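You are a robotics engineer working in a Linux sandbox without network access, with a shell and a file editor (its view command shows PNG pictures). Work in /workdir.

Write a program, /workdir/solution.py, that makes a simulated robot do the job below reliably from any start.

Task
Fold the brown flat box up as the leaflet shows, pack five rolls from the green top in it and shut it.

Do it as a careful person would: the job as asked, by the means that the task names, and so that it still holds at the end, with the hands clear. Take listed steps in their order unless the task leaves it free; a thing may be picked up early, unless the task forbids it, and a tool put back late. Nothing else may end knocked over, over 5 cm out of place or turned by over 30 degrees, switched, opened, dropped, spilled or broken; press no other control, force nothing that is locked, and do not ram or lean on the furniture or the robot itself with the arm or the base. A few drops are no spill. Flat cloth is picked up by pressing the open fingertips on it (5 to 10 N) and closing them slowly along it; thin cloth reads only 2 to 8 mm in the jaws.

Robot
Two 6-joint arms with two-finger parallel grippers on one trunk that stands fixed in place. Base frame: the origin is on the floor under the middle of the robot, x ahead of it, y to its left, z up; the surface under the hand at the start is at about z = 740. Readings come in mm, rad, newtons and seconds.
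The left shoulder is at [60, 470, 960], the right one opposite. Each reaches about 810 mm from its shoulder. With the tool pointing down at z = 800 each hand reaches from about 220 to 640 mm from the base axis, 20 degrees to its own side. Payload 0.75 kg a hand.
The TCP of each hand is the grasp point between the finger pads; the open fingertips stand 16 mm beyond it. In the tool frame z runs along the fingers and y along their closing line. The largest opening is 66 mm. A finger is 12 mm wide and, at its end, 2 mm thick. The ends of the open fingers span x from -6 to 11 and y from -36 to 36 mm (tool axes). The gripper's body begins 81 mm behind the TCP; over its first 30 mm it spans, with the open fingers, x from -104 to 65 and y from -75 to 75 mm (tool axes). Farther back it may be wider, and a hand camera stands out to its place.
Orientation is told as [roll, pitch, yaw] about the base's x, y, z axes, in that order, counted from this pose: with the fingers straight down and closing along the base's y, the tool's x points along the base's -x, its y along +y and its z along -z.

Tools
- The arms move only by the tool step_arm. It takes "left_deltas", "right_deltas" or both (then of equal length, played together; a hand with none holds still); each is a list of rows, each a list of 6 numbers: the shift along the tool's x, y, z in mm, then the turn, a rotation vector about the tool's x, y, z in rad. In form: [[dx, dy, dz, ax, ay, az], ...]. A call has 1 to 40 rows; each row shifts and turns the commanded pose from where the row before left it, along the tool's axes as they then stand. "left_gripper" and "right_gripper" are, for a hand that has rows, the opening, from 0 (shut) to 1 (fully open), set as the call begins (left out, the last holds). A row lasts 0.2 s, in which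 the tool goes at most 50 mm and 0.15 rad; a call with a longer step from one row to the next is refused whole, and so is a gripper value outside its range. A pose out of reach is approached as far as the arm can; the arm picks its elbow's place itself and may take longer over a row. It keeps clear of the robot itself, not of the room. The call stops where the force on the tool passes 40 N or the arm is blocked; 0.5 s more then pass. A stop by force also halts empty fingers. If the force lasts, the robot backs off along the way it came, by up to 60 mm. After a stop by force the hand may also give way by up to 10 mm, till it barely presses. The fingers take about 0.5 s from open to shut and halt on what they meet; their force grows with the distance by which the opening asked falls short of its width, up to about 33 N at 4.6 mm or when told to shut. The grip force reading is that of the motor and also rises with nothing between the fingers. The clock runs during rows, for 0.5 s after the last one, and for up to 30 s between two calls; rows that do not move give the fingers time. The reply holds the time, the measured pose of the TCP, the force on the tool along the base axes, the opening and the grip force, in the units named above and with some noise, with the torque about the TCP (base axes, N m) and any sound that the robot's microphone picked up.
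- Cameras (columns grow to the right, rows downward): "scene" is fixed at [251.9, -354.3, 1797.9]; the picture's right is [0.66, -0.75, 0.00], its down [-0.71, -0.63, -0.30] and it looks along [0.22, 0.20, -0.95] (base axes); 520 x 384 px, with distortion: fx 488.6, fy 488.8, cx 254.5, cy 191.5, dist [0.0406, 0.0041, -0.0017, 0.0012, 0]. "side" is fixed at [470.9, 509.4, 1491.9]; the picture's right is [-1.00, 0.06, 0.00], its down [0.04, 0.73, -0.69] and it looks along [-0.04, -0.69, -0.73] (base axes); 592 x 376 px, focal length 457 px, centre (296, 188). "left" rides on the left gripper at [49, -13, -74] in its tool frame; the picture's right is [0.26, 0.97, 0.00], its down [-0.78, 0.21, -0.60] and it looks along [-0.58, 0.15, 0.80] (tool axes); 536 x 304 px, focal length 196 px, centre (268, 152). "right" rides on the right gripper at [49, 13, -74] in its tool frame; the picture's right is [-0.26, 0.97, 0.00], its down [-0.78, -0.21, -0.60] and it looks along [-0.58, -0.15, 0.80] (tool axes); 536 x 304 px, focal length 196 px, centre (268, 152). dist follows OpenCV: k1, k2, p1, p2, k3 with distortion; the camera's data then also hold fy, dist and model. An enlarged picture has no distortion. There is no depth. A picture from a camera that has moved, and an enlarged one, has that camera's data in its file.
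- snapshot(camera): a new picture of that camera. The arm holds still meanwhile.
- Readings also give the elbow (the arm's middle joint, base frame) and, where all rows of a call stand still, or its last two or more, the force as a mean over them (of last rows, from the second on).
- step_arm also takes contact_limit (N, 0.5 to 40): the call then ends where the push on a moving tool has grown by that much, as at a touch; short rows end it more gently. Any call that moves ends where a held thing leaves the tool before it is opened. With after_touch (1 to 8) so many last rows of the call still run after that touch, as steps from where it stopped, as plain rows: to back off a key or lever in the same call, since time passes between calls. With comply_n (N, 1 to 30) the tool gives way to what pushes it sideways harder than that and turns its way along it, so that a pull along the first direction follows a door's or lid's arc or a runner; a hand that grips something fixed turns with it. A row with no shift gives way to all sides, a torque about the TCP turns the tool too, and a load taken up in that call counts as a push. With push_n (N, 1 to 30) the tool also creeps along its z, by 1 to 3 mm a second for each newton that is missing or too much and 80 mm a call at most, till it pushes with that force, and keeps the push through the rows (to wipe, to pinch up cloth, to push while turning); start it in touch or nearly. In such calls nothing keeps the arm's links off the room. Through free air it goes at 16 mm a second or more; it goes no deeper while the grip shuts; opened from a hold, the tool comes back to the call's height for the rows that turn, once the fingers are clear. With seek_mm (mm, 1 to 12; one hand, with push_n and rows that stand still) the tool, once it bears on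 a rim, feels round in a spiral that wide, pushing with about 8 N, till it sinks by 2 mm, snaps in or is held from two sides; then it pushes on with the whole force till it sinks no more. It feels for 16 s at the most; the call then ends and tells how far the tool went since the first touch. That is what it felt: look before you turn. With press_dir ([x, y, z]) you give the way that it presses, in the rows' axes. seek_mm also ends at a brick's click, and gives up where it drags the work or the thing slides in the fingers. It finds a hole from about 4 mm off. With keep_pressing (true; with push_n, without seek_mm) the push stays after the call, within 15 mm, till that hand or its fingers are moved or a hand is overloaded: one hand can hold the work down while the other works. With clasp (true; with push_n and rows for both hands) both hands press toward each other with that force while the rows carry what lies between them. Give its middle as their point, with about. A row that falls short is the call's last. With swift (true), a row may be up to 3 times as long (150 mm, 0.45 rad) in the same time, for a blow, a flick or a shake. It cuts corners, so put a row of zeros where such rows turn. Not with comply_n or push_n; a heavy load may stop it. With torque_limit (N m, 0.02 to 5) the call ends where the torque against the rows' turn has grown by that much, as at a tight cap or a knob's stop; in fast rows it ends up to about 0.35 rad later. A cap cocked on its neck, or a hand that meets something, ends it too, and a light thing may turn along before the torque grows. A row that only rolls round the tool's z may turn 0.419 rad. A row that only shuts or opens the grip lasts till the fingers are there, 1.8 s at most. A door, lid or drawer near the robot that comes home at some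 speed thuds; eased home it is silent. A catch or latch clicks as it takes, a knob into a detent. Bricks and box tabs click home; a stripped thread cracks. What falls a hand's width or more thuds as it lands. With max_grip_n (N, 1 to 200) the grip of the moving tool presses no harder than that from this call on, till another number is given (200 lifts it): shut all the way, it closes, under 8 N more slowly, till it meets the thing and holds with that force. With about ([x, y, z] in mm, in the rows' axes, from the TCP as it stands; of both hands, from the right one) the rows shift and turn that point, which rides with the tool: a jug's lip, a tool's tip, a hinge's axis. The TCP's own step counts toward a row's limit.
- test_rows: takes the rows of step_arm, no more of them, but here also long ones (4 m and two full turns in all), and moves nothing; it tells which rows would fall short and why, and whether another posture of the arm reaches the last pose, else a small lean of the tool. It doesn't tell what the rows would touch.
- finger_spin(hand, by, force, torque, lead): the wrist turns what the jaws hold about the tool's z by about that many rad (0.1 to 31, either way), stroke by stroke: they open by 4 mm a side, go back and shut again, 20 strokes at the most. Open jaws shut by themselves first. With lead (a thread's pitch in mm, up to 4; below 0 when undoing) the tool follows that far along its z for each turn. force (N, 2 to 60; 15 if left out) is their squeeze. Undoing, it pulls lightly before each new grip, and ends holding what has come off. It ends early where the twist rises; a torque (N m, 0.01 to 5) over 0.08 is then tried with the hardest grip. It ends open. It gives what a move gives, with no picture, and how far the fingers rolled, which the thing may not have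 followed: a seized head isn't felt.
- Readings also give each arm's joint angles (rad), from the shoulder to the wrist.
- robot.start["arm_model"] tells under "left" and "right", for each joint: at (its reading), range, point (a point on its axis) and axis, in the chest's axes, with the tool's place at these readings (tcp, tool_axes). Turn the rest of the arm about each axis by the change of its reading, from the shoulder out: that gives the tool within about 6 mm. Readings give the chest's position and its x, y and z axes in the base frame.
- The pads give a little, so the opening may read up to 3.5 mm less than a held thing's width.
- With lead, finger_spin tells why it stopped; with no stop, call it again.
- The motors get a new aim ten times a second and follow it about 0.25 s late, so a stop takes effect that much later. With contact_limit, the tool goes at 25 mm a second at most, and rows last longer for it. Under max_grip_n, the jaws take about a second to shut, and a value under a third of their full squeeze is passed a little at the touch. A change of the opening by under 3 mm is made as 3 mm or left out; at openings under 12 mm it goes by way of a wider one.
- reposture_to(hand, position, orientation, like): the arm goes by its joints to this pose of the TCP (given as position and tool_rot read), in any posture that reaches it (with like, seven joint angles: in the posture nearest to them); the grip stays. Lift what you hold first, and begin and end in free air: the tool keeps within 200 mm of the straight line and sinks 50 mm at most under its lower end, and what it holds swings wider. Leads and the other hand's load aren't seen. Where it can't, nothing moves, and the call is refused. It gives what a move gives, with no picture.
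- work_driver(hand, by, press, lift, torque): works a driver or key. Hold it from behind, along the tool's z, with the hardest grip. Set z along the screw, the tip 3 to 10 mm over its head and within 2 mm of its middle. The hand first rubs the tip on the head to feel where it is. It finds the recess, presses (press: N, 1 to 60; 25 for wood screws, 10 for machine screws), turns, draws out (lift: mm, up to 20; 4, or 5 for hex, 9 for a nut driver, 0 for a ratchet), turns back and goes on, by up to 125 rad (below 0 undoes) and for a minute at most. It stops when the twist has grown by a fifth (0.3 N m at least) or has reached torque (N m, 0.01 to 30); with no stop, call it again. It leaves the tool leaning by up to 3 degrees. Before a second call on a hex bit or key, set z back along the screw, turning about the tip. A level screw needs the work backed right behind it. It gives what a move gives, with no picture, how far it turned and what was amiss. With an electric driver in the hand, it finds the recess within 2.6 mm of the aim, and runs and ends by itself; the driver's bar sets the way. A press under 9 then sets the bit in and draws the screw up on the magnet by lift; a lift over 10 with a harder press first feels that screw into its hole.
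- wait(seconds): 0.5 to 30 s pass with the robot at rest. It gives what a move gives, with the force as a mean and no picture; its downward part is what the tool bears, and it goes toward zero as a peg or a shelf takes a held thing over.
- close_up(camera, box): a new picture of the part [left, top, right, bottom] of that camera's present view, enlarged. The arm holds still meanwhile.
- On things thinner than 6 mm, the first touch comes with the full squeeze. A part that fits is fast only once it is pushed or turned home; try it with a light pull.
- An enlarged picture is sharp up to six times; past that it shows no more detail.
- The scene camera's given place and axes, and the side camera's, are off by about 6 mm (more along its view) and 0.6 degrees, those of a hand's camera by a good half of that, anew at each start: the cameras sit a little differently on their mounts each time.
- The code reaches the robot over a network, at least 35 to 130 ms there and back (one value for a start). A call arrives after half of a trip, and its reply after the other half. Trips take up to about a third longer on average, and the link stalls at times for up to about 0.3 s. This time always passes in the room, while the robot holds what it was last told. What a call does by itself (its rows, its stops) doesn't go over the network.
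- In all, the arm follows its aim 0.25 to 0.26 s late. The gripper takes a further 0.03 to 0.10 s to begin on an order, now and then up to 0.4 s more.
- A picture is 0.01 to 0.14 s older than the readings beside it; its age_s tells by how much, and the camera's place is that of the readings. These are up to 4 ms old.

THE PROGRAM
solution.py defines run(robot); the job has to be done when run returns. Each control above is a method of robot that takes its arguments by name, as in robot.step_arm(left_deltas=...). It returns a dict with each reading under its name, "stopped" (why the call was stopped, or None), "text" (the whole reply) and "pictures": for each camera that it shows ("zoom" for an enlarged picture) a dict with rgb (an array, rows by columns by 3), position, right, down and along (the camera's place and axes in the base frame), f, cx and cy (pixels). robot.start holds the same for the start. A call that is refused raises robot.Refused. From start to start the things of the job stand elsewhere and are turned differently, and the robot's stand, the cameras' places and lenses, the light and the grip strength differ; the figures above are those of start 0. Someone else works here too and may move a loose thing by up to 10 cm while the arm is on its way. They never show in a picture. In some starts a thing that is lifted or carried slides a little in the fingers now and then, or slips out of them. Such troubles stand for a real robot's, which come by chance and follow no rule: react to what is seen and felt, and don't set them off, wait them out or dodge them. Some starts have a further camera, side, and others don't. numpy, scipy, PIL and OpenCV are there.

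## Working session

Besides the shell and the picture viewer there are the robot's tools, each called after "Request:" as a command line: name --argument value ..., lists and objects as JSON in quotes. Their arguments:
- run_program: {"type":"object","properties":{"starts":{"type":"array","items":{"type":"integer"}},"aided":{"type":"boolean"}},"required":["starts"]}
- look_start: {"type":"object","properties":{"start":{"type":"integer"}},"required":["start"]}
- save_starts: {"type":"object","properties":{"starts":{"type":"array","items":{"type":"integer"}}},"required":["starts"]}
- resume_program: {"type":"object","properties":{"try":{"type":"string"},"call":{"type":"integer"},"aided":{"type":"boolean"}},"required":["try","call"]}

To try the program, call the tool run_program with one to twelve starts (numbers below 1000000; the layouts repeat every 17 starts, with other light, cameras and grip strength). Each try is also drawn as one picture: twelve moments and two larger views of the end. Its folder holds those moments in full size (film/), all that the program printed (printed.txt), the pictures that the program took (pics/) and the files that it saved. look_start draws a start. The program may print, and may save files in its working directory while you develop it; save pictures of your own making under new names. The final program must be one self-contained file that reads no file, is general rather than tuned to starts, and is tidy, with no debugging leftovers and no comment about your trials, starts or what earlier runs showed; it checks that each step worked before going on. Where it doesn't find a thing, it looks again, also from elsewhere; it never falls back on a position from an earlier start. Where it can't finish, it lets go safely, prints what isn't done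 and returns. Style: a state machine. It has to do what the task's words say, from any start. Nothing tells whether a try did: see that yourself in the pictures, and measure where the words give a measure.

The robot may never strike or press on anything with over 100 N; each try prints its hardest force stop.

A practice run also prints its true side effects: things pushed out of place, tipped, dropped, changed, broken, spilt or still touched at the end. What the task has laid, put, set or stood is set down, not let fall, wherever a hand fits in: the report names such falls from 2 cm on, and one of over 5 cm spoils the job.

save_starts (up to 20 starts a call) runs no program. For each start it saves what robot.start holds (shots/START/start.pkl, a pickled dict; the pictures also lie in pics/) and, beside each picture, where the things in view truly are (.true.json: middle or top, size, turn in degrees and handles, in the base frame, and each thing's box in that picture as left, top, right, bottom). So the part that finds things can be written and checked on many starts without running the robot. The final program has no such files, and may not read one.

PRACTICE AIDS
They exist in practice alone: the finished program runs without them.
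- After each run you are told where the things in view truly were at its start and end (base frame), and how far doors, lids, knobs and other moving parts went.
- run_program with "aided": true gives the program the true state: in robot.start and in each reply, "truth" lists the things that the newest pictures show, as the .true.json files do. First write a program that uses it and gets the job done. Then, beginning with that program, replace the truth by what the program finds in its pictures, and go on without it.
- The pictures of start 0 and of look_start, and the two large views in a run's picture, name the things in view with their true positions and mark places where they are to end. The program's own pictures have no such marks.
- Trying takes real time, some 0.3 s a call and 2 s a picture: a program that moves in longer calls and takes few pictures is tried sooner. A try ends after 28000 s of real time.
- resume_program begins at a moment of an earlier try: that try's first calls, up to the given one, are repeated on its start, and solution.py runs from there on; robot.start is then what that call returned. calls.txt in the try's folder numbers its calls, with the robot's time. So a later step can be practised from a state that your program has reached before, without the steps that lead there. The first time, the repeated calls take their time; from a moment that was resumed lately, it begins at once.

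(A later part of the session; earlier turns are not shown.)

```bash
cd /workdir; sed -n 298,606p src/6_job.py
```

```text
        return max(self.world.fold("front"), 0), max(self.world.fold("rim") + self.world.fold("inner"), 0)

    def lift_front(self, front, lip):
        """Goes under the raised lip and carries the front wall upright."""
        hand = self.left
        across = Across(hand, "front")

        def outer(point):
            return across.outer(point, -35)

        depth = min((lip_point(front, lip, 57.5)[2] - 2) / sin(50), 32)
        path = [lip_point(wall, edge, 57.5) - depth * xz(max(wall + edge, 50))
                for wall, edge in ((front, lip), (front, 35), (front + 5, 50))]
        hand.travel(outer(path[0] + vec(45, 0, 25)), OPEN)
        hand.move([outer(path[0] + vec(20, 0, 1)), outer(path[0] + vec(4, 0, 0))], step=10, settle=1)
        rise = ((10, 45, 20), (20, 42, 14), (35, 38, 14), (50, 36, 14), (65, 36, 14), (80, 36, 14), (94, 36, 14))
        path += [lip_point(*stage) for stage in rise if stage[0] > front + 5]
        hand.push([outer(point) for point in path], step=5)
        back = lip_point(70, 30, 14), lip_point(50, 25, 14), lip_point(45, 22, 14, 25), lip_point(45, 22, 70, 45)
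        hand.push([outer(point) for point in back], step=10)
        self.world.expect(front_folds(40, 24), 10)
        self.world.expect({name: self.world.fold(name) - 5 for name in ("near side", "far side")}, 6)

    def hold_side(self, name, press=0):
        """Takes a side wall in the right hand's jaws and holds it a little past upright."""
        hand, box = self.right, self.world.box()
        hand.travel(side_pose(box, name, 30, 90, 9, 45), 48, above=90)
        hand.move([side_pose(box, name, 30, 90, 9)], step=15, settle=1)
        hand.push([side_pose(box, name, 30, 90, 4)] + [side_pose(box, name, 30, 94)] * 2, 0)
        if press:
            hand.push([side_pose(box, name, 29.5, 94)], step=0.2, press=press)

    def let_side_go(self, name):
        hand, box = self.right, self.world.box()
        hand.push([side_pose(box, name, 30, 92)])
        hand.set_width(30, rows=1)
        hand.move([side_pose(box, name, 30, 90, 0, 50)])

    def roll_lip_over(self):
        """Pushes the front wall up against the ears, turns its lip inward and sets the sides upright."""
        hand = self.left
        across, lip = Across(hand, "front", -35, -10), self.world.fold("rim") + self.world.fold("inner")

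        def pose(point, roll, width):
            return across.inner(point + 3 * xz(roll), roll, width)

        def fold_to(stages, width):
            hand.push([pose(lip_point(wall, edge, 33), roll, width) for wall, edge, roll in stages], width,
                      step=4, settle=1, tolerance=2)

        hand.travel(pose(vec(140, 0, 45), -42, 4), 4, above=150)
        self.unpin()
        self.hold_side("near side", press=7)
        if lip < 60:
            hand.move([pose(vec(122, 0, 22), -42, 4)], step=15, settle=1)
            hand.push([pose(vec(90, 0, 24), -42, 4), pose(lip_point(30, lip, 33), -42, 4)], step=6)
            fold_to(((45, lip, -44), (65, max(lip, 25), -42), (85, max(lip, 30), -36)), 4)
            fold_to(((92, max(lip, 40), -32), (92, 60, -30)), 50)
            fold_to(((92, 82, -28),), 50)
        else:
            hand.move([across.outer(vec(140, 0, 40), -42), across.outer(vec(70, 0, 24), -42)], OPEN, step=15, settle=1)
            hand.push([across.outer(vec(1, 0, 28), -42)], step=4, settle=1)
            hand.push([across.outer(vec(1, 0, 36), -28, 46)], 46, step=4)
        self.let_side_go("near side")
        self.hold_side("far side")
        self.let_side_go("far side")
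        self.world.expect({**LOCKED, **front_folds(90, 82)}, 3)
        self.observe(self.right, LIP_OPTIONS)

    def push_lip_down(self):
        """Leads the inner wall down to the front wall; where its edge jams, the jaws are rolled to lift it."""
        hand = self.left
        across, press = Across(hand, "front", LOCKING_HOLD), 3.0

        def lead(fold, roll, r):
            point = lip_point(90, fold, r) + 3 * xz(roll) * np.clip((150 - fold) / 40, 0, 1)
            top = vec(HALF, 0, WALL) - point
            width = max(top[0] / cos(roll), top @ xz(roll - PAD_SLOPE))
            pose = across.inner(point, roll, width, np.interp(roll, (-20, 0), (-10, -22)))
            hand.push([pose], width if fold < 180 else 0, FULL_GRIP, step=4, twist=0.06, press=press,
                      at=-across.side * width / 2 * (fold < 150))
            return np.clip(press + 0.35 * (hand.pose[2, 3] - pose[2, 3]), -2, 9)

        def squeeze():
            width = max(hand.width + 6, 16)
            hand.push([across.inner(vec(-3.5 - width / 2, 0, ABOVE_SLOTS), 0, width, -22)], width, twist=0.06,
                      settle=1, tolerance=4)
            hand.set_width(0, rows=3)

        for stage in ((92, -25, 36), (112, -20, 37), (130, -14, 38), (145, -8, 39), (160, -3, 40), (180, 0, 40)):
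            press = lead(*stage)
        squeeze()
        for _ in range(2):
            if hand.width > 13:
                for stage in ((154, 6, 50), (160, 14, 52), (180, 14, 52)):
                    press = lead(*stage)
                squeeze()
        if hand.width > 13:
            raise Setback("the inner wall does not come to the front wall")

    def press_tabs_home(self):
        """Presses on the ridge of the two front walls while the left hand works them, until the tabs click."""
        hand = self.right

        def pose(y, z):
            return self.world.box() @ pointing(vec(88, y + 0.6, z + 0.5), 90, 26, 202)

        def on_ridge():
            return hand.pose[2, 3] > pose(80, 51)[2, 3]

        self.world.expect(LOCKED, 0.5)
        self.world.expect({"rim": 70, "inner": 110}, 4)
        for y in (79, 82, 76):
            self.look_from(hand, pose(66, 100), slack=8)
            hand.move([pose(y, 63)], 0, step=6, settle=3, tolerance=1.5)
            hand.send(hand.plan([pose(y, 57)], 1.5, 0.1) + hand.plan([pose(y, 56)], 0.3, 0.1, 6))
            for z, press in ((55, 15), (54.7, 19), (54.4, 22)):
                if on_ridge() and self.clicks < 2:
                    with contextlib.suppress(Setback):
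                        hand.push([pose(y, z)], step=0.15, press=press)
                if on_ridge() and self.clicks < 2:
                    self.work_walls()
            hand.drop_plans()
            hand.move([hand.pose @ shift(0, 0, -back) for back in (2, 4, 60)], step=15)
            if self.clicks >= 2:
                break
        hand.move([pose(20, 115)])

    def work_walls(self):
        """Rolls the jaws that hold the two front walls, which drags the inner one down, and takes a new grip."""
        hand, held = self.left, self.left.goal
        for roll in (6, 12):
            hand.push([about(held[:3, 3], turn_deg(self.world.box()[:3, 0], roll)) @ held], twist=0.03, press=4)
            if self.clicks >= 2:
                return
        hand.push([hand.goal] * 2, 20)
        hand.push([held], twist=0.08)
        hand.set_width(0, rows=3)

    def press_rim_level(self):
        """The tabs click before they are fully in their slots; a steady press on the rim sends them home."""
        hand = self.right

        def pose(z):
            return self.world.box() @ pointing(vec(0, 76.5, z), 90, 8, 180)

        self.park(self.left)
        self.look_from(hand, pose(110))
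        hand.move([pose(70)], 30, step=12, settle=2)
        with contextlib.suppress(Setback):
            hand.send(hand.plan([pose(57)], 3, 0.1) + hand.plan([pose(55.5)], 0.3, 0.1, 10))
            for _ in range(4):
                hand.push([pose(55.5)] * 10, press=np.clip(hand.press + 0.5 * (31 - hand.force), 4, 22))
        hand.send(hand.plan([pose(60)], 2, 0.1) + hand.plan([pose(110)], 25, 0.1))
        self.observe(hand)

    @property
    def clicks(self):
        return self.left.clicks + self.right.clicks

    # ---- lid

    def swing_lid_up(self, across, low):
        """Goes under the open lid and carries it over the upright back wall."""
        hand = self.right
        hand.move([paddle(across, low, 0, width=20)], step=16)
        rise = [stage for stage in ((25, 4), (33, 7), (42, 9), (52, 11), (62, 12), (72, 12), (82, 12), (90, 13))
                if stage[0] > low + 5]
        hand.push([paddle(across, *stage, width=np.interp(stage[0], (25, 55), (20, OPEN))) for stage in rise], OPEN,
                  step=14)
        for stages in (((22, 122), (29, 100), (35, 76)), ((40, 58), (46, 53))):
            hand.push([paddle(across, 90, lid, at) for lid, at in stages], step=8, settle=1)

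    def push_back_wall_up(self, across, back, lid):
        """Sets the back wall upright by pushing on a lid that is folded already, just above its crease."""
        hand, width = self.right, np.interp(back, (25, 50), (24, OPEN))
        path = [paddle(across, *folds, 24, width) for folds in np.linspace((back - 8, lid - 2), (90, lid + 8), 6)]
        hand.move([shift(*across.frame[:3, 0] * 50) @ path[0], path[0]], width, step=25, settle=1)
        hand.push(path, step=5)
        hand.push([paddle(across, 90, lid + 6, at) for at in (36, 52)], OPEN, step=4)

    def felt_rise(self, across, near):
        """By what angle the lid is open, near a given one, to judge by the finger that lies on it."""
        fingertip = TIP - across.side * OPEN / 2 * EY
        miss = apply(self.right.pose, fingertip) - apply(paddle(across, 90, 90 - near, 48), fingertip)
        return near + math.degrees(miss @ across.frame[:3, :3] @ xz(90 - near) / 48)

    def lower_lid(self, across, rise, tries=4):
        """Presses the lid down, as hard as its wings need, until it is open by this angle; gives the angle reached."""
        hand, press = self.right, self.right.press
        for _ in range(tries):
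            if self.felt_rise(across, rise) < rise + 1.8:
                break
            hand.push([paddle(across, 90, 90 - rise, 48)], step=3, press=press, at=-across.side * OPEN / 2)
            if press >= 18:
                break
            press = min(press + 0.5 * (self.felt_rise(across, rise) - rise), 18)
        return self.felt_rise(across, rise)

    def tuck_in(self, front, behind, felt):
        """Holds the tuck flap bent in near its end while the lid comes down, until it is behind the front wall."""
        hand, tuck = self.left, self.world.fold("tuck")
        hand.move([poke(front, 120, 50), poke(front, 135, 105)], step=15)
        self.world.expect({"back": 89, "lid": 90 - felt, "near wing": 90, "far wing": 90}, 3)
        self.observe(hand, AJAR_OPTIONS, slack=2)
        rise = 180 - self.world.fold("back") - self.world.fold("lid")
        error, (y, z) = self.felt_rise(behind, felt) - rise, tuck_face(rise, tuck, 10)
        hand.move([poke(front, 120, z), poke(front, y, z)], step=15, settle=1)
        hand.push([poke(front, *tuck_face(rise, fold)) for fold in np.linspace(tuck, 110, 5)], step=6, settle=1)
        for _ in range(13):
            rise = self.lower_lid(behind, rise + error - 3, 2) - error
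            hand.push([poke(front, *tuck_face(max(rise, 13), 110))], step=4, settle=int(rise < 20), tolerance=2)
            if rise < 13:
                hand.move([poke(front, 100, 68), poke(front, 130, 100)], step=15)
                return
        raise Setback("the tuck flap catches on the rim")

    def press_lid_home(self, front, behind):
        """The lid holds only once it is level, so the left hand presses its front down before the right lets go."""
        left, right, off = self.left, self.right, paddle(behind, 90, 84, 48)

        def pose(z):
            return poke(front, 56, z, -30)

        left.move([pose(100), pose(80)], step=15, settle=1)
        left.push([pose(60), pose(52)], step=4, press=2)
        right.send(right.plan([off], 1, 0.1) + right.plan([off @ shift(0, 0, -70)], 20, 0.1))
        left.send(left.plan([pose(60)], 2, 0.1) + left.plan([pose(110)], 25, 0.1))

    # ---- rolls

    def plan_carry(self, hand, roll, spots, others):
        """The least tilted poses to take a roll and to put it on the first of the spots within reach, or None."""
        for tilt in range(0, 53, 4):
            take = roll_hold(hand.name, roll, tilt, others, self.world.box())
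            for spot in () if take is None else spots:
                put = roll_hold(hand.name, spot, tilt, others, self.world.box())
                if put is not None:
                    return take, put, spot
        return None

    def carry(self, hand, roll, spots, others):
        """Takes a roll, carries it no higher than it must and sets it down on one of the spots; gives that spot."""
        aimed = None
        for _ in range(5):
            plan = self.plan_carry(hand, roll, spots, others)
            if plan is None:
                raise Setback("a roll cannot be carried to its place")
            take, put, spot = plan
            if aimed is not None and np.linalg.norm(roll - aimed) < 20:
                break
            hand.travel(up(42) @ take @ shift(12, 0, -18), OPEN, above=100)
            seen = find_rolls(hand.look(), roll - 110, roll + 110, floor_at(self.world.box(), roll), 1.0)
            others = [nearest(seen, other, 25) for other in others]
            seen = [found for found in seen if all(np.linalg.norm(found - other) > 25 for other in others)]
            if not seen:
                raise Setback("a roll is not where it was")
            aimed, roll = roll, nearest(seen, roll)
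        else:
            raise Setback("a roll does not stay where it is")
        hand.move([up(50) @ take, up(22) @ take], settle=2, tolerance=2.5)
        hand.push([take], step=15)
        if hand.pose[2, 3] > take[2, 3] + 9:
            raise Setback("something is in the fingers' way")
        hand.settle(1, 2.5)
        hand.set_width(0)
        if not 48 < hand.width < 57:
            raise Setback("the roll is not in the jaws")
        high = up(hand.pose[2, 3] - take[2, 3])
        hand.taken_at, put = high @ take, high @ put
        if self.world.fold("front") > 45 and not self.in_box(roll):
            self.pass_side_wall(hand)
        if self.in_box(spot) and not self.in_box(roll):
            self.lift_over_wall(hand, put, spot)
        else:
            hand.travel(up(OVER_ROLLS) @ put, above=OVER_ROLLS + 23, settle=1, tolerance=2)
        self.set_down(hand, put)
        return spot

    def pass_side_wall(self, hand):
        """Takes a roll that stands beside the box along its wall to the front, clear of the corner."""
        box = self.world.box()
        x, y, _ = apply(inverse(box), hand.goal[:3, 3])
        if y < BEFORE_BOX - 5 and abs(x) > 100:
            way = box[:3, :3] @ vec(math.copysign(8, x), BEFORE_BOX - y, OVER_ROLLS)
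            hand.travel(frame(pos=way) @ hand.goal, above=OVER_ROLLS + 23)

    def lift_over_wall(self, hand, put, spot):
        """Brings a roll low up to the box, sees that the box is still there and lifts the roll over the front wall."""
        box = self.world.box()
        local = apply(inverse(box), vec(*spot, 0))

        def pose(y, z):
            return frame(pos=box[:3, :3] @ vec(-0.4 * local[0], y - local[1], z)) @ put

        hand.travel(pose(BEFORE_BOX, OVER_ROLLS), above=OVER_ROLLS + 23)
        view = self.box_view()
        if outline_clash(view, self.world.box_in(view), panel_frames(self.world.folds())) > 0.5:
            raise Setback("the box has been moved")
        over = [pose(140, OVER_WALLS - 8), pose(130, OVER_WALLS), pose(12, OVER_WALLS), pose(12, OVER_ROLLS)]
        hand.move(over + [up(OVER_ROLLS) @ put], step=40, settle=1, tolerance=2)

    @staticmethod
    def set_down(hand, pose):
        hand.move([up(1) @ pose], step=15, settle=1)
        if hand.pose[2, 3] > pose[2, 3] + 11:
            raise Setback("something is in the roll's way")
        hand.taken_at, held = None, hand.width > 46
        hand.set_width(60, rows=1)
```

```bash
cd /workdir; cat src/3_world.py; cat lk.py; grep -n "" runs/173_start457/log.txt | tail -60 | cut -c1-260
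```

```text
# ----------------------------------------------------------------------------------------------------------- world

PLACE = slice(0, 3)
FOLDS = slice(3, 17)
SCENE_CAMERA = slice(17, 23)
JOINT_OFFSET = {"left": slice(23, 29), "right": slice(29, 35)}
PLAY = {"left": slice(35, 41), "right": slice(41, 47)}
MOUNT_TURN = {"left": slice(47, 50), "right": slice(50, 53)}
PLAY_SIGMA = vec(0.6, 0.6, 0.6, 0.002, 0.002, 0.002)


def fold_index(name):
    return FOLDS.start + HINGES.index(name)


class World:
    """Kalman estimate of the box's place and folds, of the arms' joint offsets and of the cameras' mounts."""

    def __init__(self):
        self.x, sigma = np.zeros(53), np.zeros(53)
        sigma[PLACE], sigma[FOLDS], sigma[SCENE_CAMERA] = (30, 30, 0.1), 0.05, (6, 6, 10, 0.01, 0.01, 0.01)
        for hand in SHOULDER:
            sigma[JOINT_OFFSET[hand]] = (0.015, 0.015, 0.02, 0.04, 0.04, 0.04)
            sigma[PLAY[hand]], sigma[MOUNT_TURN[hand]] = PLAY_SIGMA, 0.005
        self.cov = np.diag(sigma ** 2)

    def box(self, x=None):
        return on_table(*(self.x if x is None else x)[PLACE])

    def folds(self, x=None):
        return dict(zip(HINGES, (self.x if x is None else x)[FOLDS]))

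    def fold(self, name):
        return self.x[fold_index(name)]

    def reset(self, index, value, sigma):
        self.x[index] = value
        self.cov[index, :] = self.cov[:, index] = 0
        self.cov[index, index] = sigma ** 2

    def expect(self, folds, sigma):
        for name, angle in folds.items():
            self.reset(fold_index(name), angle, sigma)

    def loosen(self, mm, degrees):
        self.cov[PLACE, PLACE] += np.diag(vec(mm, mm, math.radians(degrees)) ** 2)

    def moved_to(self, box):
        self.x[PLACE] = *box[:2, 3], math.radians(bearing(box[:, 0]))
        self.loosen(8, 3)

    def tool(self, hand, q, x=None):
        return arm_frames(hand, q + (self.x if x is None else x)[JOINT_OFFSET[hand]])[-1]

    def camera(self, view, x=None):
        x = self.x if x is None else x
        if view.name == "scene":
            return view.given @ nudge(x[SCENE_CAMERA])
        return (self.tool(view.name, view.joints, x) @ nudge(x[PLAY[view.name]])
                @ about(TIP, turn(x[MOUNT_TURN[view.name]])) @ view.mount)

    def box_in(self, view, x=None):
        return inverse(self.camera(view, x)) @ self.box(x)

    def fit(self, view, x, reaches, panels):
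        """The estimate and its covariance after fitting these panels' outline from x on; None without enough of it."""
        name = view.name
        camera = [SCENE_CAMERA] if name == "scene" else [JOINT_OFFSET[name], PLAY[name], MOUNT_TURN[name]]
        steps, prior = np.diag(np.sqrt(np.diag(self.cov)) * 1e-3), np.linalg.inv(self.cov)
        for reach in reaches:
            placed, frames = self.box_in(view, x), panel_frames(self.folds(x))
            outline = Outline(view, placed, frames, reach, panels)
            if outline.count < 12:
                return None
            misfit, jac = outline.misfit(placed, frames), np.zeros((outline.count, len(x)))
            for part in [PLACE, FOLDS] + camera:
                for i in np.flatnonzero(steps.diagonal()[part] > (1e-4 if part is FOLDS else 0)) + part.start:
                    y = x + steps[i]
                    moved = (placed, panel_frames(self.folds(y))) if part is FOLDS else (self.box_in(view, y), frames)
                    jac[:, i] = (outline.misfit(*moved) - misfit) / steps[i, i]
            x, info = robust_step(misfit, jac, x, self.x, prior, max(reach / 4, 0.4), 0.5)
        cov = np.linalg.inv(info)
        return x, (cov + cov.T) / 2

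    def see(self, view, options=(), reach=12, earlier=()):
        """Takes in a picture of the box and tells whether the model fits it.

        It chooses among the options for unsure folds, with the help of earlier pictures of the box as it stands.
        """
        sights = [(other, other.box) for other in earlier]
        if view.name in PLAY:
            for i, sigma in enumerate(PLAY_SIGMA):
                self.reset(PLAY[view.name].start + i, 0.0, sigma)
        steady = [name for name in PANELS if not options or name not in carried_by(options[0])]
        x = (self.fit(view, self.x, [r for r in (40, 24, 12, 6) if r <= reach], steady) or [self.x])[0]
        fits = []
        likely = likely_folds([(view, self.box_in(view, x))] + sights, self.folds(x), options) if options else [{}]
        for option in likely:
            supposed, guess = copy.deepcopy(self), x.copy()
            supposed.expect(option, 6.0)
            guess[FOLDS] = np.where([name in option for name in HINGES], supposed.x[FOLDS], x[FOLDS])
            fitted = supposed.fit(view, guess, (8, 4, 2, 1.5), PANELS)
            if fitted:
                seen = view, self.box_in(view, fitted[0]), panel_frames(self.folds(fitted[0]))
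                shown, lacking = edge_support(*seen)
                if outline_clash(*seen) < 0.25 and lacking < 0.4 * shown:
                    surprise = np.minimum(((fitted[0] - self.x)[FOLDS] / 15) ** 2, 10).sum()
                    support = sum(likeness(*sight, seen[2]) for sight in [seen[:2]] + sights)
                    fits.append((support - surprise, fitted))
        if not fits:
            return False
        _, fitted = max(fits, key=lambda entry: entry[0])
        self.x, self.cov = fitted
        for name in options[0] if options else ():
            if self.cov[fold_index(name), fold_index(name)] > 9:
                self.expect({name: self.fold(name)}, 3.0)
        view.pose, view.box = self.camera(view), self.box_in(view)
        return True
"""offline access to recorded looks"""
import sys,glob,pickle,os
sys.path.insert(0,'/workdir/tmp')
from sol import *
np.set_printoptions(linewidth=200,suppress=True,precision=1)
def looks(pattern):
    for f in sorted(glob.glob(f'/workdir/runs/{pattern}/looks.pkl')):
        with open(f,'rb') as h:
            while True:
                try: d=pickle.load(h)
                except EOFError: break
                d['run']=f.split('/')[-2]; yield d
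def view_of(d):
    p=dict(d['picture']); p['rgb']=np.ascontiguousarray(cv2.imdecode(p['rgb'],1)[:,:,::-1])
    v=View(d['name'],p); v.joints,v.mount,v.rgb=d['joints'],d['mount'],p['rgb']
    w=World(); w.x,w.cov=d['x'].copy(),d['cov'].copy(); v.pose=w.camera(v)
    if 'hidden' in d: v.hidden=np.unpackbits(d['hidden'])[:v.hidden.size].reshape(v.hidden.shape)
    elif d['name']!='scene': v.hide(v.pose@inverse(v.mount),{'pin':50,'bring':40}.get(d['where'].split(':')[0],66))
    return v,w
def draw(v,w,gain=1.3,scale=1.5,colour=(0,0,255)):
    im=cv2.resize(np.clip(v.rgb[:,:,::-1]*gain,0,255).astype(np.uint8),None,fx=scale,fy=scale,interpolation=cv2.INTER_CUBIC)
    if w is not None:
        im[cv2.resize(v.hidden,im.shape[1::-1])>0,0]=150
        fr=panel_frames(w.folds()); B=w.box_in(v)
        for n in PANELS:
            for p in edges_in_view(v,n,B@fr[n])[1]: cv2.circle(im,tuple(int(c) for c in (p+0.5)*scale),1,colour,-1)
    return im
def sheet(ims,cols=2,name='/workdir/tmp/m.png'):
    h,w=ims[0].shape[:2]; ims=[cv2.resize(i,(w,h)) for i in ims]
    while len(ims)%cols: ims.append(np.zeros_like(ims[0]))
    cv2.imwrite(name,np.vstack([np.hstack(ims[i:i+cols]) for i in range(0,len(ims),cols)]))
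if __name__=='__main__':
    ims=[]
    for a in sys.argv[1:]:
        run,ns=a.split(':')
        for d in looks(run.replace('/','_start')):
            if str(d['n']) in ns.split(','):
                v,w=view_of(d); w.x=d['after']; im=draw(v,None if os.environ.get('RAW') else w,float(os.environ.get('GAIN',1.3)),1.3); cv2.putText(im,f"{d['run']} {d['n']}",(5,15),0,0.5,(0,255,255)); ims.append(im)
    sheet(ims,2 if len(ims)>1 else 1)
873:873 1402s tuck_in:1769 L6 tip 1,131,100 miss 1,-1,3 w0 g23 F9,-6,-7 | back=88 FBE=90 FW=92 front=90 inner=92 lid=81 NBE=90 rim=87 tuck=95 box 396 23 1 
874:874 1403s lower_lid:1749 R2 tip 1,-59,37 miss 1,-2,-2 w66 g1 F-6,-6,8 | back=88 FBE=90 FW=92 front=90 inner=92 lid=87 NBE=90 rim=87 tuck=92 box 396 23 1 
875:875 1404s lower_lid:1749 R2 tip 1,-59,33 miss 1,-2,-2 w66 g1 F-6,-7,7 | back=88 FBE=90 FW=92 front=90 inner=92 lid=92 NBE=90 rim=87 tuck=88 box 396 24 1 
876:876 1406s press_lid_home:1780 L8 tip -2,61,75 miss -2,3,-4 w0 g22 F-2,3,4 | back=88 FBE=90 front=90 inner=92 lid=92 NBE=90 NFE=90 rim=87 tuck=88 box 396 24 1 
877:877 1407s press_lid_home:1780 L1 tip 0,58,77 miss 0,-1,-1 w0 g23 F-0,0,-6 | back=88 FBE=90 FFE=90 front=90 inner=92 lid=92 NBE=90 rim=87 tuck=88 box 396 24 1 
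878:878 1409s press_lid_home:1781 L7 tip -2,59,49 miss -2,0,-2 w0 g23 F2,1,8 | back=88 FBE=90 front=90 inner=92 lid=94 NBE=90 NFE=90 rim=87 tuck=85 box 396 24 1 
879:879 1411s press_lid_home:1782 R7 tip -0,-108,89 miss -0,-1,2 w66 g0 F8,7,-6 | back=88 FBE=90 FFE=90 front=90 inner=92 lid=95 NFE=90 rim=87 tuck=85 box 396 24 1 
880:880 1413s press_lid_home:1783 L6 tip -1,57,107 miss -1,-2,-2 w0 g23 F-1,1,-8 | back=88 FBE=90 FFE=90 front=90 inner=92 lid=94 NBE=90 rim=87 tuck=86 box 396 25 1 
881:=== MARK check.880 real 975
882:881 1417s park:1304 R17 tip -103,-622,241 miss 2,-0,-3 w66 g0 F-6,6,-4 | FFE=90 FW=92 front=90 inner=92 lid=94 NFE=90 NW=95 rim=87 tuck=86 box 396 25 1 
883:882 1420s check:2104 L14 tip -32,151,108 miss -2,1,-2 w66 g0 F10,-7,-4 | FFE=90 front=90 inner=92 lid=94 NFE=90 NS=90 NW=95 rim=87 tuck=86 box 396 25 1 
884:883 SEE left check:2104 ok clash 0.01 1.9s box 401 24 0.9 err [ 4.7 -0.6 -0.1] rim=74/87 inner=101/92 lid=92/94 NW=88/95
885:884 1428s check:2111 L26 tip -1,55,99 miss -1,-0,-1 w50 g0 F-11,13,-2 | FFE=90 FW=92 front=90 inner=92 lid=94 NFE=90 NW=95 rim=87 tuck=86 box 396 25 1 
886:885 1429s check:2112 L1 tip -1,54,91 miss -1,-1,1 w50 g0 F2,-3,4 | FFE=90 FW=92 front=90 inner=92 lid=94 NFE=90 NW=95 rim=87 tuck=86 box 396 25 1 
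887:886 1430s check:2112 L1 tip -1,56,88 miss -1,1,-2 w50 g0 F4,-3,5 | FFE=90 FW=92 front=90 inner=92 lid=94 NFE=90 NW=95 rim=87 tuck=86 box 396 25 1 
888:887 1432s check:2113 L10 tip -0,56,51 miss -0,1,-3 w50 g0 F2,-3,4 | FFE=90 FW=92 front=90 inner=92 lid=94 NFE=90 NW=95 rim=87 tuck=86 box 396 25 1 
889:888 1433s check:2113 L1 tip -1,55,53 miss -1,0,-1 w50 g0 F-3,4,-6 | FFE=90 FW=92 front=90 inner=92 lid=94 NFE=90 NW=95 rim=87 tuck=86 box 396 25 1 
890:889 1435s check:2114 L5 tip 0,54,109 miss 0,-1,-1 w50 g0 F-1,1,-7 | FFE=90 FW=92 front=90 inner=92 lid=94 NFE=90 NW=95 rim=87 tuck=86 box 396 25 1 
891:890 1441s check:2104 L26 tip -30,148,110 miss -0,-2,-0 w66 g0 F6,-6,-3 | FFE=90 front=90 inner=92 lid=94 NFE=90 NS=90 NW=95 rim=87 tuck=86 box 396 25 1 
892:891 SEE left check:2104 ok clash 0.24 1.7s box 401 24 0.8 err [ 4.8 -0.7 -0.2] rim=74/87 inner=101/92 lid=71/94 NW=88/95
893:!!! SETBACK check the lid does not stay shut check:2115
894:892 1444s let_go:2127 L2 tip -31,148,110 miss 0,0,0 w66 g0 F4,-5,-3 | FFE=90 front=90 inner=92 lid=94 NFE=90 NS=90 NW=95 rim=87 tuck=86 box 396 25 1 
895:893 1446s draw_back:958 L6 tip -37,161,183 miss -2,-0,-1 w66 g0 F-1,1,-7 | FFE=90 front=90 inner=92 lid=94 NFE=90 NS=90 NW=95 rim=87 tuck=86 box 396 25 1 
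896:894 1449s park:1304 L14 tip -99,405,244 miss -1,-2,-0 w66 g0 F6,-2,1 | front=90 inner=92 NFE=90 rim=87 box 396 25 1 
897:895 SEE scene locate:1334 ok clash 0.00 0.3s box 400 23 1.1 err [ 4.2 -2.   0.1] rim=74/87 inner=101/92
898:896 SEE scene recover:2138 ok clash 0.01 1.9s box 400 24 1.0 err [ 4.  -1.2 -0. ] rim=74/87 inner=101/92
899:896 SEE scene recover:2138 ok clash 0.01 0.6s box 400 24 0.9 err [ 3.9 -1.1 -0.1] rim=74/87 inner=101/92
900:=== MARK shut.896 real 1000
901:897 1457s look_at_lid:2040 R14 tip -151,-173,201 miss -1,-3,1 w66 g0 F-6,-8,-2 | back=88 FBE=90 lid=94 NBE=90 NFE=90 NS=90 NW=95 box 396 25 1 
902:898 SEE right look_at_lid:2040 ok clash 0.01 1.8s box 401 25 1.0 err [ 5.1 -0.3  0. ] back=88/88 lid=90/94 FBE=86/90 NW=86/95
903:=== MARK check.898 real 1004
904:899 1462s park:1304 R14 tip -115,-622,243 miss -0,0,-1 w66 g0 F-6,4,-5 | front=90 inner=92 NFE=90 rim=87 box 396 25 1 
905:900 1465s check:2104 L14 tip -31,149,111 miss -1,-1,1 w66 g0 F-7,8,2 | FFE=90 front=90 inner=92 lid=94 NFE=90 NS=90 NW=95 rim=87 tuck=86 box 396 25 1 
906:901 SEE left check:2104 ok clash 0.24 1.6s box 401 24 0.8 err [ 4.6 -0.7 -0.2] rim=74/87 inner=101/92 lid=72/94 tuck=95/86 NW=86/95
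907:!!! SETBACK check the lid does not stay shut check:2115
908:902 1468s let_go:2127 L2 tip -30,148,112 miss 1,-1,1 w66 g0 F-8,6,2 | FFE=90 front=90 inner=92 lid=94 NFE=90 NS=90 NW=95 rim=87 tuck=86 box 396 25 1 
909:903 1470s draw_back:958 L6 tip -34,160,187 miss 1,-0,1 w66 g0 F-1,1,-7 | FFE=90 front=90 inner=92 lid=94 NFE=90 NS=90 NW=95 rim=87 tuck=86 box 396 25 1 
910:904 1473s park:1304 L14 tip -97,404,245 miss 1,-3,1 w66 g0 F8,-3,0 | front=90 inner=92 NFE=90 rim=87 box 396 25 1 
911:905 SEE scene locate:1334 ok clash 0.01 0.3s box 400 23 1.1 err [ 4.1 -2.3  0.1] rim=74/87 inner=101/92
912:906 SEE scene recover:2138 ok clash 0.01 1.8s box 400 24 0.9 err [ 3.9 -1.3 -0.1] rim=74/87 inner=101/92
913:906 SEE scene recover:2138 ok clash 0.00 0.7s box 400 24 0.9 err [ 3.8 -1.2 -0.1] rim=74/87 inner=101/92
914:=== MARK shut.906 real 1017
915:907 1480s look_at_lid:2040 R14 tip -151,-168,200 miss -1,2,0 w66 g0 F-5,-9,-1 | back=88 FBE=90 lid=94 NBE=90 NFE=90 NS=90 NW=95 box 396 25 1 
916:908 SEE right look_at_lid:2040 ok clash 0.01 1.7s box 401 24 1.1 err [ 5.1 -0.6  0.1] back=88/88 lid=91/94 FBE=85/90 NW=85/95
917:=== MARK check.908 real 1021
918:909 1486s park:1304 R14 tip -117,-625,246 miss -1,-3,2 w66 g0 F-6,5,-5 | front=90 inner=92 NFE=90 rim=87 box 396 25 1 
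919:910 1489s check:2104 L14 tip -31,151,110 miss -1,1,0 w66 g0 F-8,8,1 | FFE=90 front=90 inner=92 lid=94 NFE=90 NS=90 NW=95 rim=87 tuck=86 box 396 25 1 
920:911 SEE left check:2104 ok clash 0.01 1.7s box 401 25 0.9 err [ 4.9 -0.3 -0.1] rim=74/87 inner=101/92 lid=91/94 tuck=69/86 NW=85/95
921:912 1497s check:2111 L26 tip 2,55,98 miss 2,0,-2 w50 g0 F-12,14,-2 | FFE=90 FW=92 front=90 inner=92 lid=94 NFE=90 NW=95 rim=87 tuck=86 box 396 25 1 
922:913 1498s check:2112 L1 tip 2,55,91 miss 2,0,1 w50 g0 F3,-2,3 | FFE=90 FS=90 FW=92 front=90 inner=92 lid=94 NFE=90 rim=87 tuck=86 box 396 25 1 
923:914 1498s check:2112 L1 tip 0,56,86 miss 0,1,-4 w50 g0 F13,-14,-2 | FFE=90 FW=92 front=90 inner=92 lid=94 NFE=90 NW=95 rim=87 tuck=86 box 396 25 1 
924:915 1501s check:2113 L10 tip -0,54,51 miss -0,-1,-3 w50 g0 F4,-3,5 | FFE=90 FW=92 front=90 inner=92 lid=94 NFE=90 NW=95 rim=87 tuck=86 box 396 25 1 
925:916 1502s check:2113 L1 tip -0,55,52 miss -0,0,-2 w50 g0 F-3,4,-7 | FFE=90 FW=92 front=90 inner=92 lid=94 NFE=90 NW=95 rim=87 tuck=86 box 396 25 1 
926:917 1503s check:2113 L1 tip -0,55,52 miss -0,0,-2 w50 g0 F1,-1,-6 | FFE=90 FW=92 front=90 inner=92 lid=94 NFE=90 NW=95 rim=87 tuck=86 box 396 25 1 
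927:918 1505s check:2114 L5 tip -0,55,109 miss -0,-0,-1 w50 g0 F-2,3,-6 | FFE=90 FW=92 front=90 inner=92 lid=94 NFE=90 NW=95 rim=87 tuck=86 box 396 25 1 
928:919 1510s check:2104 L26 tip -27,150,110 miss 3,-0,0 w66 g0 F11,-9,-2 | FFE=90 front=90 inner=92 lid=94 NFE=90 NS=90 NW=95 rim=87 tuck=86 box 396 25 1 
929:920 SEE left check:2104 ok clash 0.00 1.5s box 401 25 0.9 err [ 4.8 -0.4 -0.1] rim=74/87 inner=101/92 lid=91/94 tuck=69/86 NW=85/95
930:921 1516s park:1304 L16 tip -96,406,246 miss 1,-1,2 w66 g0 F9,-2,2 | front=90 inner=92 NFE=90 rim=87 box 396 25 1 
931:SHOT end front=90 inner=92 NFE=90 rim=87 box 396 25 1 [[350.0, -19.0, 753.0, 0.0], [347.0, 64.0, 753.0, 0.0], [443.0, 62.0, 753.0, 0.0], [446.0, -20.0, 753.0, 0.0], [395.0, 22.0, 753.0, 0.0]]
932:END real 1038 offsets [ 0.8  0.2  0.1 -2.3 -1.9 -1.6] [ 1.   0.3 -0.1 -2.9 -1.3 -0.4]
```

```bash
cd /workdir; ./build.py; python3 lk.py 173/457:883,891,901,911; sed -n '/^def likely_folds/,/^def /p;/^def likeness/,/^def /p;/^def edge_support/,/^def /p;/^def outline_clash/,/^def /p' src/2_vision.py; cat src/dev.py | sed -n 1,119p
```

```text
def outline_clash(view, box_in_camera, frames):
    """The share of the model's outline at which the picture shows green within it or card outside it."""
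    mask = box_mask(view, box_in_camera, frames)
    agree = clash = 0
    for name in PANELS:
        _, at, normals, scales = edges_in_view(view, name, box_in_camera @ frames[name])
        if len(at):
            steps = np.stack([normals, -normals], 1) * (2 + 4 * scales)[:, None, None]
            probes = at[:, None] + steps
            within, halfway = (view.sample(mask, places) > 0 for places in (probes, probes - 0.45 * steps))
            seen = view.sample(view.card, probes) * np.where(within, 1, -1)
            on_outline = (within[:, 0] != within[:, 1]) & view.shows(probes).all(1)
            agree += (seen > 0.5).all(1)[on_outline].sum()
            clash += ((seen < -0.5) & (halfway == within)).any(1)[on_outline].sum()
    return (clash + 2) / (agree + clash + 2)


def edge_support(view, box_in_camera, frames, panels=PANELS, play=1.0):
def edge_support(view, box_in_camera, frames, panels=PANELS, play=1.0):
    """How much of these panels' edges the picture shows within `play` mm of the model's, and how much it lacks."""
    placed = {name: box_in_camera @ frames[name] for name in PANELS}
    points = np.vstack([apply(placed[name], EDGES[name][0]) for name in panels])
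    ways = np.vstack([EDGES[name][1] @ placed[name][:3, :3].T for name in panels])
    cut = np.concatenate([EDGES[name][2] for name in panels])
    at = view.pixels(points)
    visible = (points[:, 2] > 25) & view.shows(at, 3)
    for name in PANELS:
        into = inverse(placed[name])
        eye, local = into[:3, 3], apply(into, points)
        behind = local[:, 2] * np.sign(eye[2]) < -1.0
        through = eye + (local - eye) * (eye[2] / np.where(behind, eye[2] - local[:, 2], 1))[:, None]
        visible &= ~(behind & on_panel(name, through))
    if not visible.any():
        return np.zeros(2)
    along = (view.pixels(points + ways) - at)[visible]
    length = np.maximum(np.linalg.norm(along, axis=1), 1e-6)
    normals = along[:, ::-1] * (1, -1) / length[:, None]
    halves = (HALF + play) * view.f[0] / points[visible, 2] + 0.5
    lines = at[visible, None] + normals[:, None] * np.outer(halves, np.linspace(-1, 1, 9))[..., None]
    (shade, tone, card), (shade2, tone2, card2) = (
        [view.sample(layer, lines + k * normals[:, None]) for layer in (view.shade, view.tone, view.card)]
        for k in (-1.2, 1.2))
    step = np.maximum(ramp(np.abs(shade - shade2), 0.06, 0.16), ramp(np.abs(tone - tone2), 0.12, 0.3))
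    found = (step * (np.maximum(card, card2) > 0.4) * (np.minimum(shade, shade2) > 3.75)).max(1)
    known = cut[visible] & (np.abs(card) > 0.4).all(1) & (np.abs(card2) > 0.4).all(1)
    _, cell = np.unique(at[visible] // 8 @ (1, 1000), return_inverse=True)
    crowding = np.maximum(np.bincount(cell, np.minimum(length, 2.5))[cell] / 2.5, 1)
    return np.array([found, known * (1 - found)]) @ (np.minimum(length, 1) / crowding)


def likeness(view, box_in_camera, frames, panels=PANELS, play=1.0):
def likeness(view, box_in_camera, frames, panels=PANELS, play=1.0):
    """A score for the edges that the model shares with the picture, and for the card rather than green it covers."""
    covered = view.card[box_mask(view, box_in_camera, frames) > view.hidden].sum()
    scale = view.f[0] / (view.given[2, 3] - TABLE_Z)
    return edge_support(view, box_in_camera, frames, panels, play) @ (1, -0.7) + covered / scale ** 2 / 80


def likely_folds(sights, folds, options, count=4):
def likely_folds(sights, folds, options, count=4):
    """The few options for some folds, unlike each other, whose edges the pictures show best."""
    moving = carried_by(options[0])
    scores = [sum(likeness(*sight, panel_frames({**folds, **option}), moving, 2.0) for sight in sights)
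              for option in options]
    chosen = []
    for index in np.argsort(scores)[::-1]:
        option = options[index]
        if len(chosen) < count and all(max(abs(option[name] - other[name]) for name in option) > 8 for other in chosen):
            chosen.append(option)
    return chosen


def find_box(view, folds, near, yaws):
# ================= DEV HOOKS =================
import sys,pickle,base64,zlib,time,traceback,copy
np.set_printoptions(linewidth=200,suppress=True,precision=1)
SHORT={'right side':'near side','left side':'far side','right front ear':'near front ear','left front ear':'far front ear','right back ear':'near back ear','left back ear':'far back ear','front wall':'front','wall top':'rim','inner wall':'inner','back wall':'back','lid':'lid','lid flap':'tuck','right lid wing':'near wing','left lid wing':'far wing'}
def truth(reply):
    out={}
    for t in reply.get('truth',None) or []:
        n=t['name']
        if n=='brown flat box': out['box']=(*t['centre'],(t['yaw']+360)%360-180,t['tilt'])
        elif 'now' in t and n.startswith('brown'): out[SHORT.get(n[15:],n[15:])]=t['now']
        elif n=='roll': out.setdefault('rolls',[]).append((*t['centre'],t.get('tilt',0)))
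    return out
def brief(n): return ''.join(w[0] for w in n.split()).upper() if ' ' in n else n
LOGF=open('log.txt','w'); LOOKF=open('looks.pkl','wb'); MARKS={}; G={}
def log(*a): print(*a,file=LOGF); LOGF.flush()
def where():
    f=sys._getframe(2); names=[]
    while f and len(names)<2:
        n=f.f_code.co_name
        if n not in ('send','push','move','settle','set_width','travel','g','dev_send','look','observe','look_from','dev_see','wrapped','<lambda>','scene_view'): names.append(f'{n}:{f.f_lineno}')
        f=f.f_back
    return names[0]
def tline(tr):
    b=tr.get('box')
    return ' '.join(f'{brief(k)}={v:.0f}' for k,v in sorted(tr.items()) if k not in('box','rolls') and abs(v)>0.6)+(f' box {b[0]:.0f} {b[1]:.0f} {b[3]:.0f}'+(f' UP {b[2]:.0f} {b[4]}' if b[2]>742 or b[4]>1 else '') if b else '')
class Counted:
    def __init__(self,robot,n=0): self._r=robot; self.n=n; self.start=robot.start; self.Refused=robot.Refused; self.last=robot.start; self.picture=None
    def __getattr__(self,k):
        f=getattr(self._r,k)
        def g(**kw):
            self.n+=1
            r=self.last=f(**kw)
            if 'left_ft_force' in r:
                if r['stopped']: log('   stop;',r['stopped'],'forces before',G.get('F'),'after',r['left_ft_force'],r['right_ft_force'])
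                G['F']=r['left_ft_force'],r['right_ft_force']
            if k in('snapshot','close_up'): self.picture=list(r['pictures'].values())[0]
            if k=='step_arm':
                name='left' if 'left_deltas' in kw else 'right'; job=G['job']; hand=getattr(job,name)
                q=joints_for(name,pose_read(r,name),hand.aim); q=hand.q if q is None else q
                B=inverse(job.world.box()); T=B@job.world.tool(name,q); w=r[name+'_width']
                tip=apply(T,TIP); miss=tip-apply(B@hand.goal,TIP); F=B[:3,:3]@np.array(r[name+'_ft_force'])
                f0=lambda v:','.join(f'{x:.0f}' for x in v)
                extra=' '.join(f'[{kk[:60]}: {str(v)[:75]}]' for kk,v in r.items() if (kk not in self.start and kk!='truth' and 'joints allow' not in kk and 'mean force' not in kk and 'stops so far' not in kk and 'stopped in' not in kk) or (kk=='stopped' and v))
                log(f"{self.n} {r['t']:.0f}s {where()} {name[0].upper()}{len(kw[name+'_deltas'])} tip {f0(tip)} miss {f0(miss)} w{w:.0f} g{r[name+'_grasp_force']:.0f} F{f0(F)} |",tline(truth(r)),extra)
            return r
        return g
_see=World.see
def dev_see(self,view,options=(),reach=12,earlier=()):
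    R=G['robot']; tr=truth(R.last); before=dict(x=self.x.copy(),cov=self.cov.copy()); t0=time.time()
    ok=_see(self,view,options,reach,earlier); f=self.folds(); b=tr.get('box')
    p={k:(cv2.imencode('.png',np.ascontiguousarray(v[:,:,::-1]))[1] if k=='rgb' else v) for k,v in R.picture.items()}
    pickle.dump(dict(n=R.n,where=where(),name=view.name,picture=p,hidden=np.packbits(view.hidden),joints=view.joints,mount=getattr(view,'mount',None),options=list(options),reach=reach,earlier=len(earlier),truth=tr,ok=ok,after=self.x.copy(),**before),LOOKF); LOOKF.flush()
    errs=' '.join(f'{brief(k)}={f[k]:.0f}/{tr[k]:.0f}' for k in HINGES if k in tr and (abs(f[k]-tr[k])>3 or (options and k in options[0]))) if tr else ' '.join(f'{brief(k)}={v:.0f}' for k,v in f.items() if abs(v)>0.6)
    log(f"{R.n} SEE {view.name} {where()} {'ok' if ok else 'FAIL'} clash {outline_clash(view,self.box_in(view),panel_frames(f)):.2f} {time.time()-t0:.1f}s box",
        f'{self.x[0]:.0f} {self.x[1]:.0f} {math.degrees(self.x[2]):.1f}', 'err',vec(self.x[0]-b[0],self.x[1]-b[1],math.degrees(self.x[2])-b[3]) if b else '',errs)
    if OPTS.get('truth')=='1' and tr:
        bad={k:tr[k] for k in HINGES if k in tr and abs(f[k]-tr[k])>5}
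        if bad or not ok:
            self.x,self.cov=before['x'],before['cov']
            self.expect({k:tr[k] for k in HINGES if k in tr and (abs(tr[k]-self.fold(k))>2 or k in bad)},1.0)
            if b and not ok and view.name!='scene':
                for i,(v,s) in enumerate(((b[0],3),(b[1],3),(math.radians(b[3]),0.02))): self.reset(i,v,s)
            ok2=_see(self,view,(),reach); log('    truth used',list(bad),ok2); ok=ok2 or bool(b)
    return ok
World.see=dev_see
def snapshot_job(job):
    d={k:v for k,v in job.__dict__.items() if k not in('robot','world','left','right','scene','pinning')}
    hands={h.name:{k:v for k,v in h.__dict__.items() if k not in('robot','world','other')} for h in (job.left,job.right)}
    scene={k:v for k,v in job.scene.__dict__.items() if not(isinstance(v,np.ndarray) and v.size>100)}
    return copy.deepcopy(dict(job=d,hands=hands,world=job.world.__dict__,scene=scene,pinning=job.pinning.name if job.pinning else None))
def restore_job(m,robot):
    job=Job.__new__(Job); job.creased={'near side','far side'}; job.__dict__.update(m['job']); job.robot=robot; job.world=World(); job.world.__dict__.update(m['world'])
    if len(job.world.x)==59: k=np.r_[0:23,29:59]; job.world.x=job.world.x[k]; job.world.cov=job.world.cov[np.ix_(k,k)]
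    for n,d in m['hands'].items():
        h=Hand.__new__(Hand); h.__dict__.update(d); h.robot,h.world=robot,job.world; h.__dict__.setdefault("taken_at",None); h.__dict__.setdefault("cast",None); setattr(job,n,h)
    job.left.other,job.right.other=job.right,job.left
    job.scene=View.__new__(View); job.scene.__dict__.update(m['scene']); job.pinning=getattr(job,m['pinning']) if m['pinning'] else None
    return job
def fingerprint(r):
    if 'right_position' in r: return np.array([*r['left_position'],*r['right_position'],r['t']])
    p=list(r['pictures'].values())[0]; return np.array([*p['position'],p['f'],p['cx'],p['cy'],p['rgb'].mean()])
def mismatch(m,r):
    if 'right_position' in r: return sum(np.abs(m['hands'][h]['reading'][:3,3]-r[h+'_position']).sum() for h in SHOULDER)
    return np.abs(m['print']-fingerprint(r)).sum()
def mark(label,state=None):
    key=f"{label}.{G['robot'].n}"; MARKS[key]=dict(snapshot_job(G['job']),call=G['robot'].n,state=state or label,print=fingerprint(G['robot'].last))
    pickle.dump(MARKS,open('marks.pkl','wb')); log('=== MARK',key,f"real {time.time()-G['t0']:.0f}")
class Enough(Exception): pass
def wrap_state(name):
    f=getattr(Job,name)
    def wrapped(self):
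        mark(name)
        if name==OPTS.get('stop'): raise Enough()
        try: return f(self)
        except (*TROUBLES,G['robot'].Refused) as e:
            log('!!! SETBACK',name,e,' <- '.join(f'{x.name}:{x.lineno}' for x in traceback.extract_tb(e.__traceback__)[:0:-1]))
            G['setbacks']=G.get('setbacks',0)+1
            if G['setbacks']>int(OPTS.get('setbacks',99)): raise Enough()
            raise
    setattr(Job,name,wrapped)
def shot(name,centre=(0,0,30),half=190):
    job=G['job']; job.scene_view(apply(job.world.box(),[np.array(centre)+half*vec(np.cos(a),np.sin(a),0) for a in np.arange(0,6.28,0.5)]))
    cv2.imwrite(name+'.png',G['robot'].picture['rgb'][:,:,::-1]); log('SHOT',name,tline(truth(G['robot'].last)),np.round(truth(G['robot'].last).get('rolls',[])).tolist())
real_run=run
def run(robot):
    G['t0']=time.time()
    for n in STEPS: wrap_state(n)
    if STATE and robot.start.get("t",1)>0:
        m=min(pickle.loads(zlib.decompress(base64.b64decode(STATE))),key=lambda m:mismatch(m,robot.start)); R=G['robot']=Counted(robot,m['call']); job=restore_job(m,R); state=OPTS.get('state',m['state'])
    else:
        R=G['robot']=Counted(robot); job=Job(R); state='survey'
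    G['job']=job; log('start keys',list(robot.start)[:5])
    try:
        if 'experiment' in globals(): experiment(job)
        else: print('last state',work_through(job,state))
    except Enough: pass
    except Exception: log(traceback.format_exc()[-700:]); print(traceback.format_exc()[-300:])
    shot('end'); log('END real',round(time.time()-G['t0']),'offsets',*(np.degrees(job.world.x[s]) for s in JOINT_OFFSET.values()))
    print('calls',R.n,'setbacks',G.get('setbacks',0)); print(' '*2600)
```

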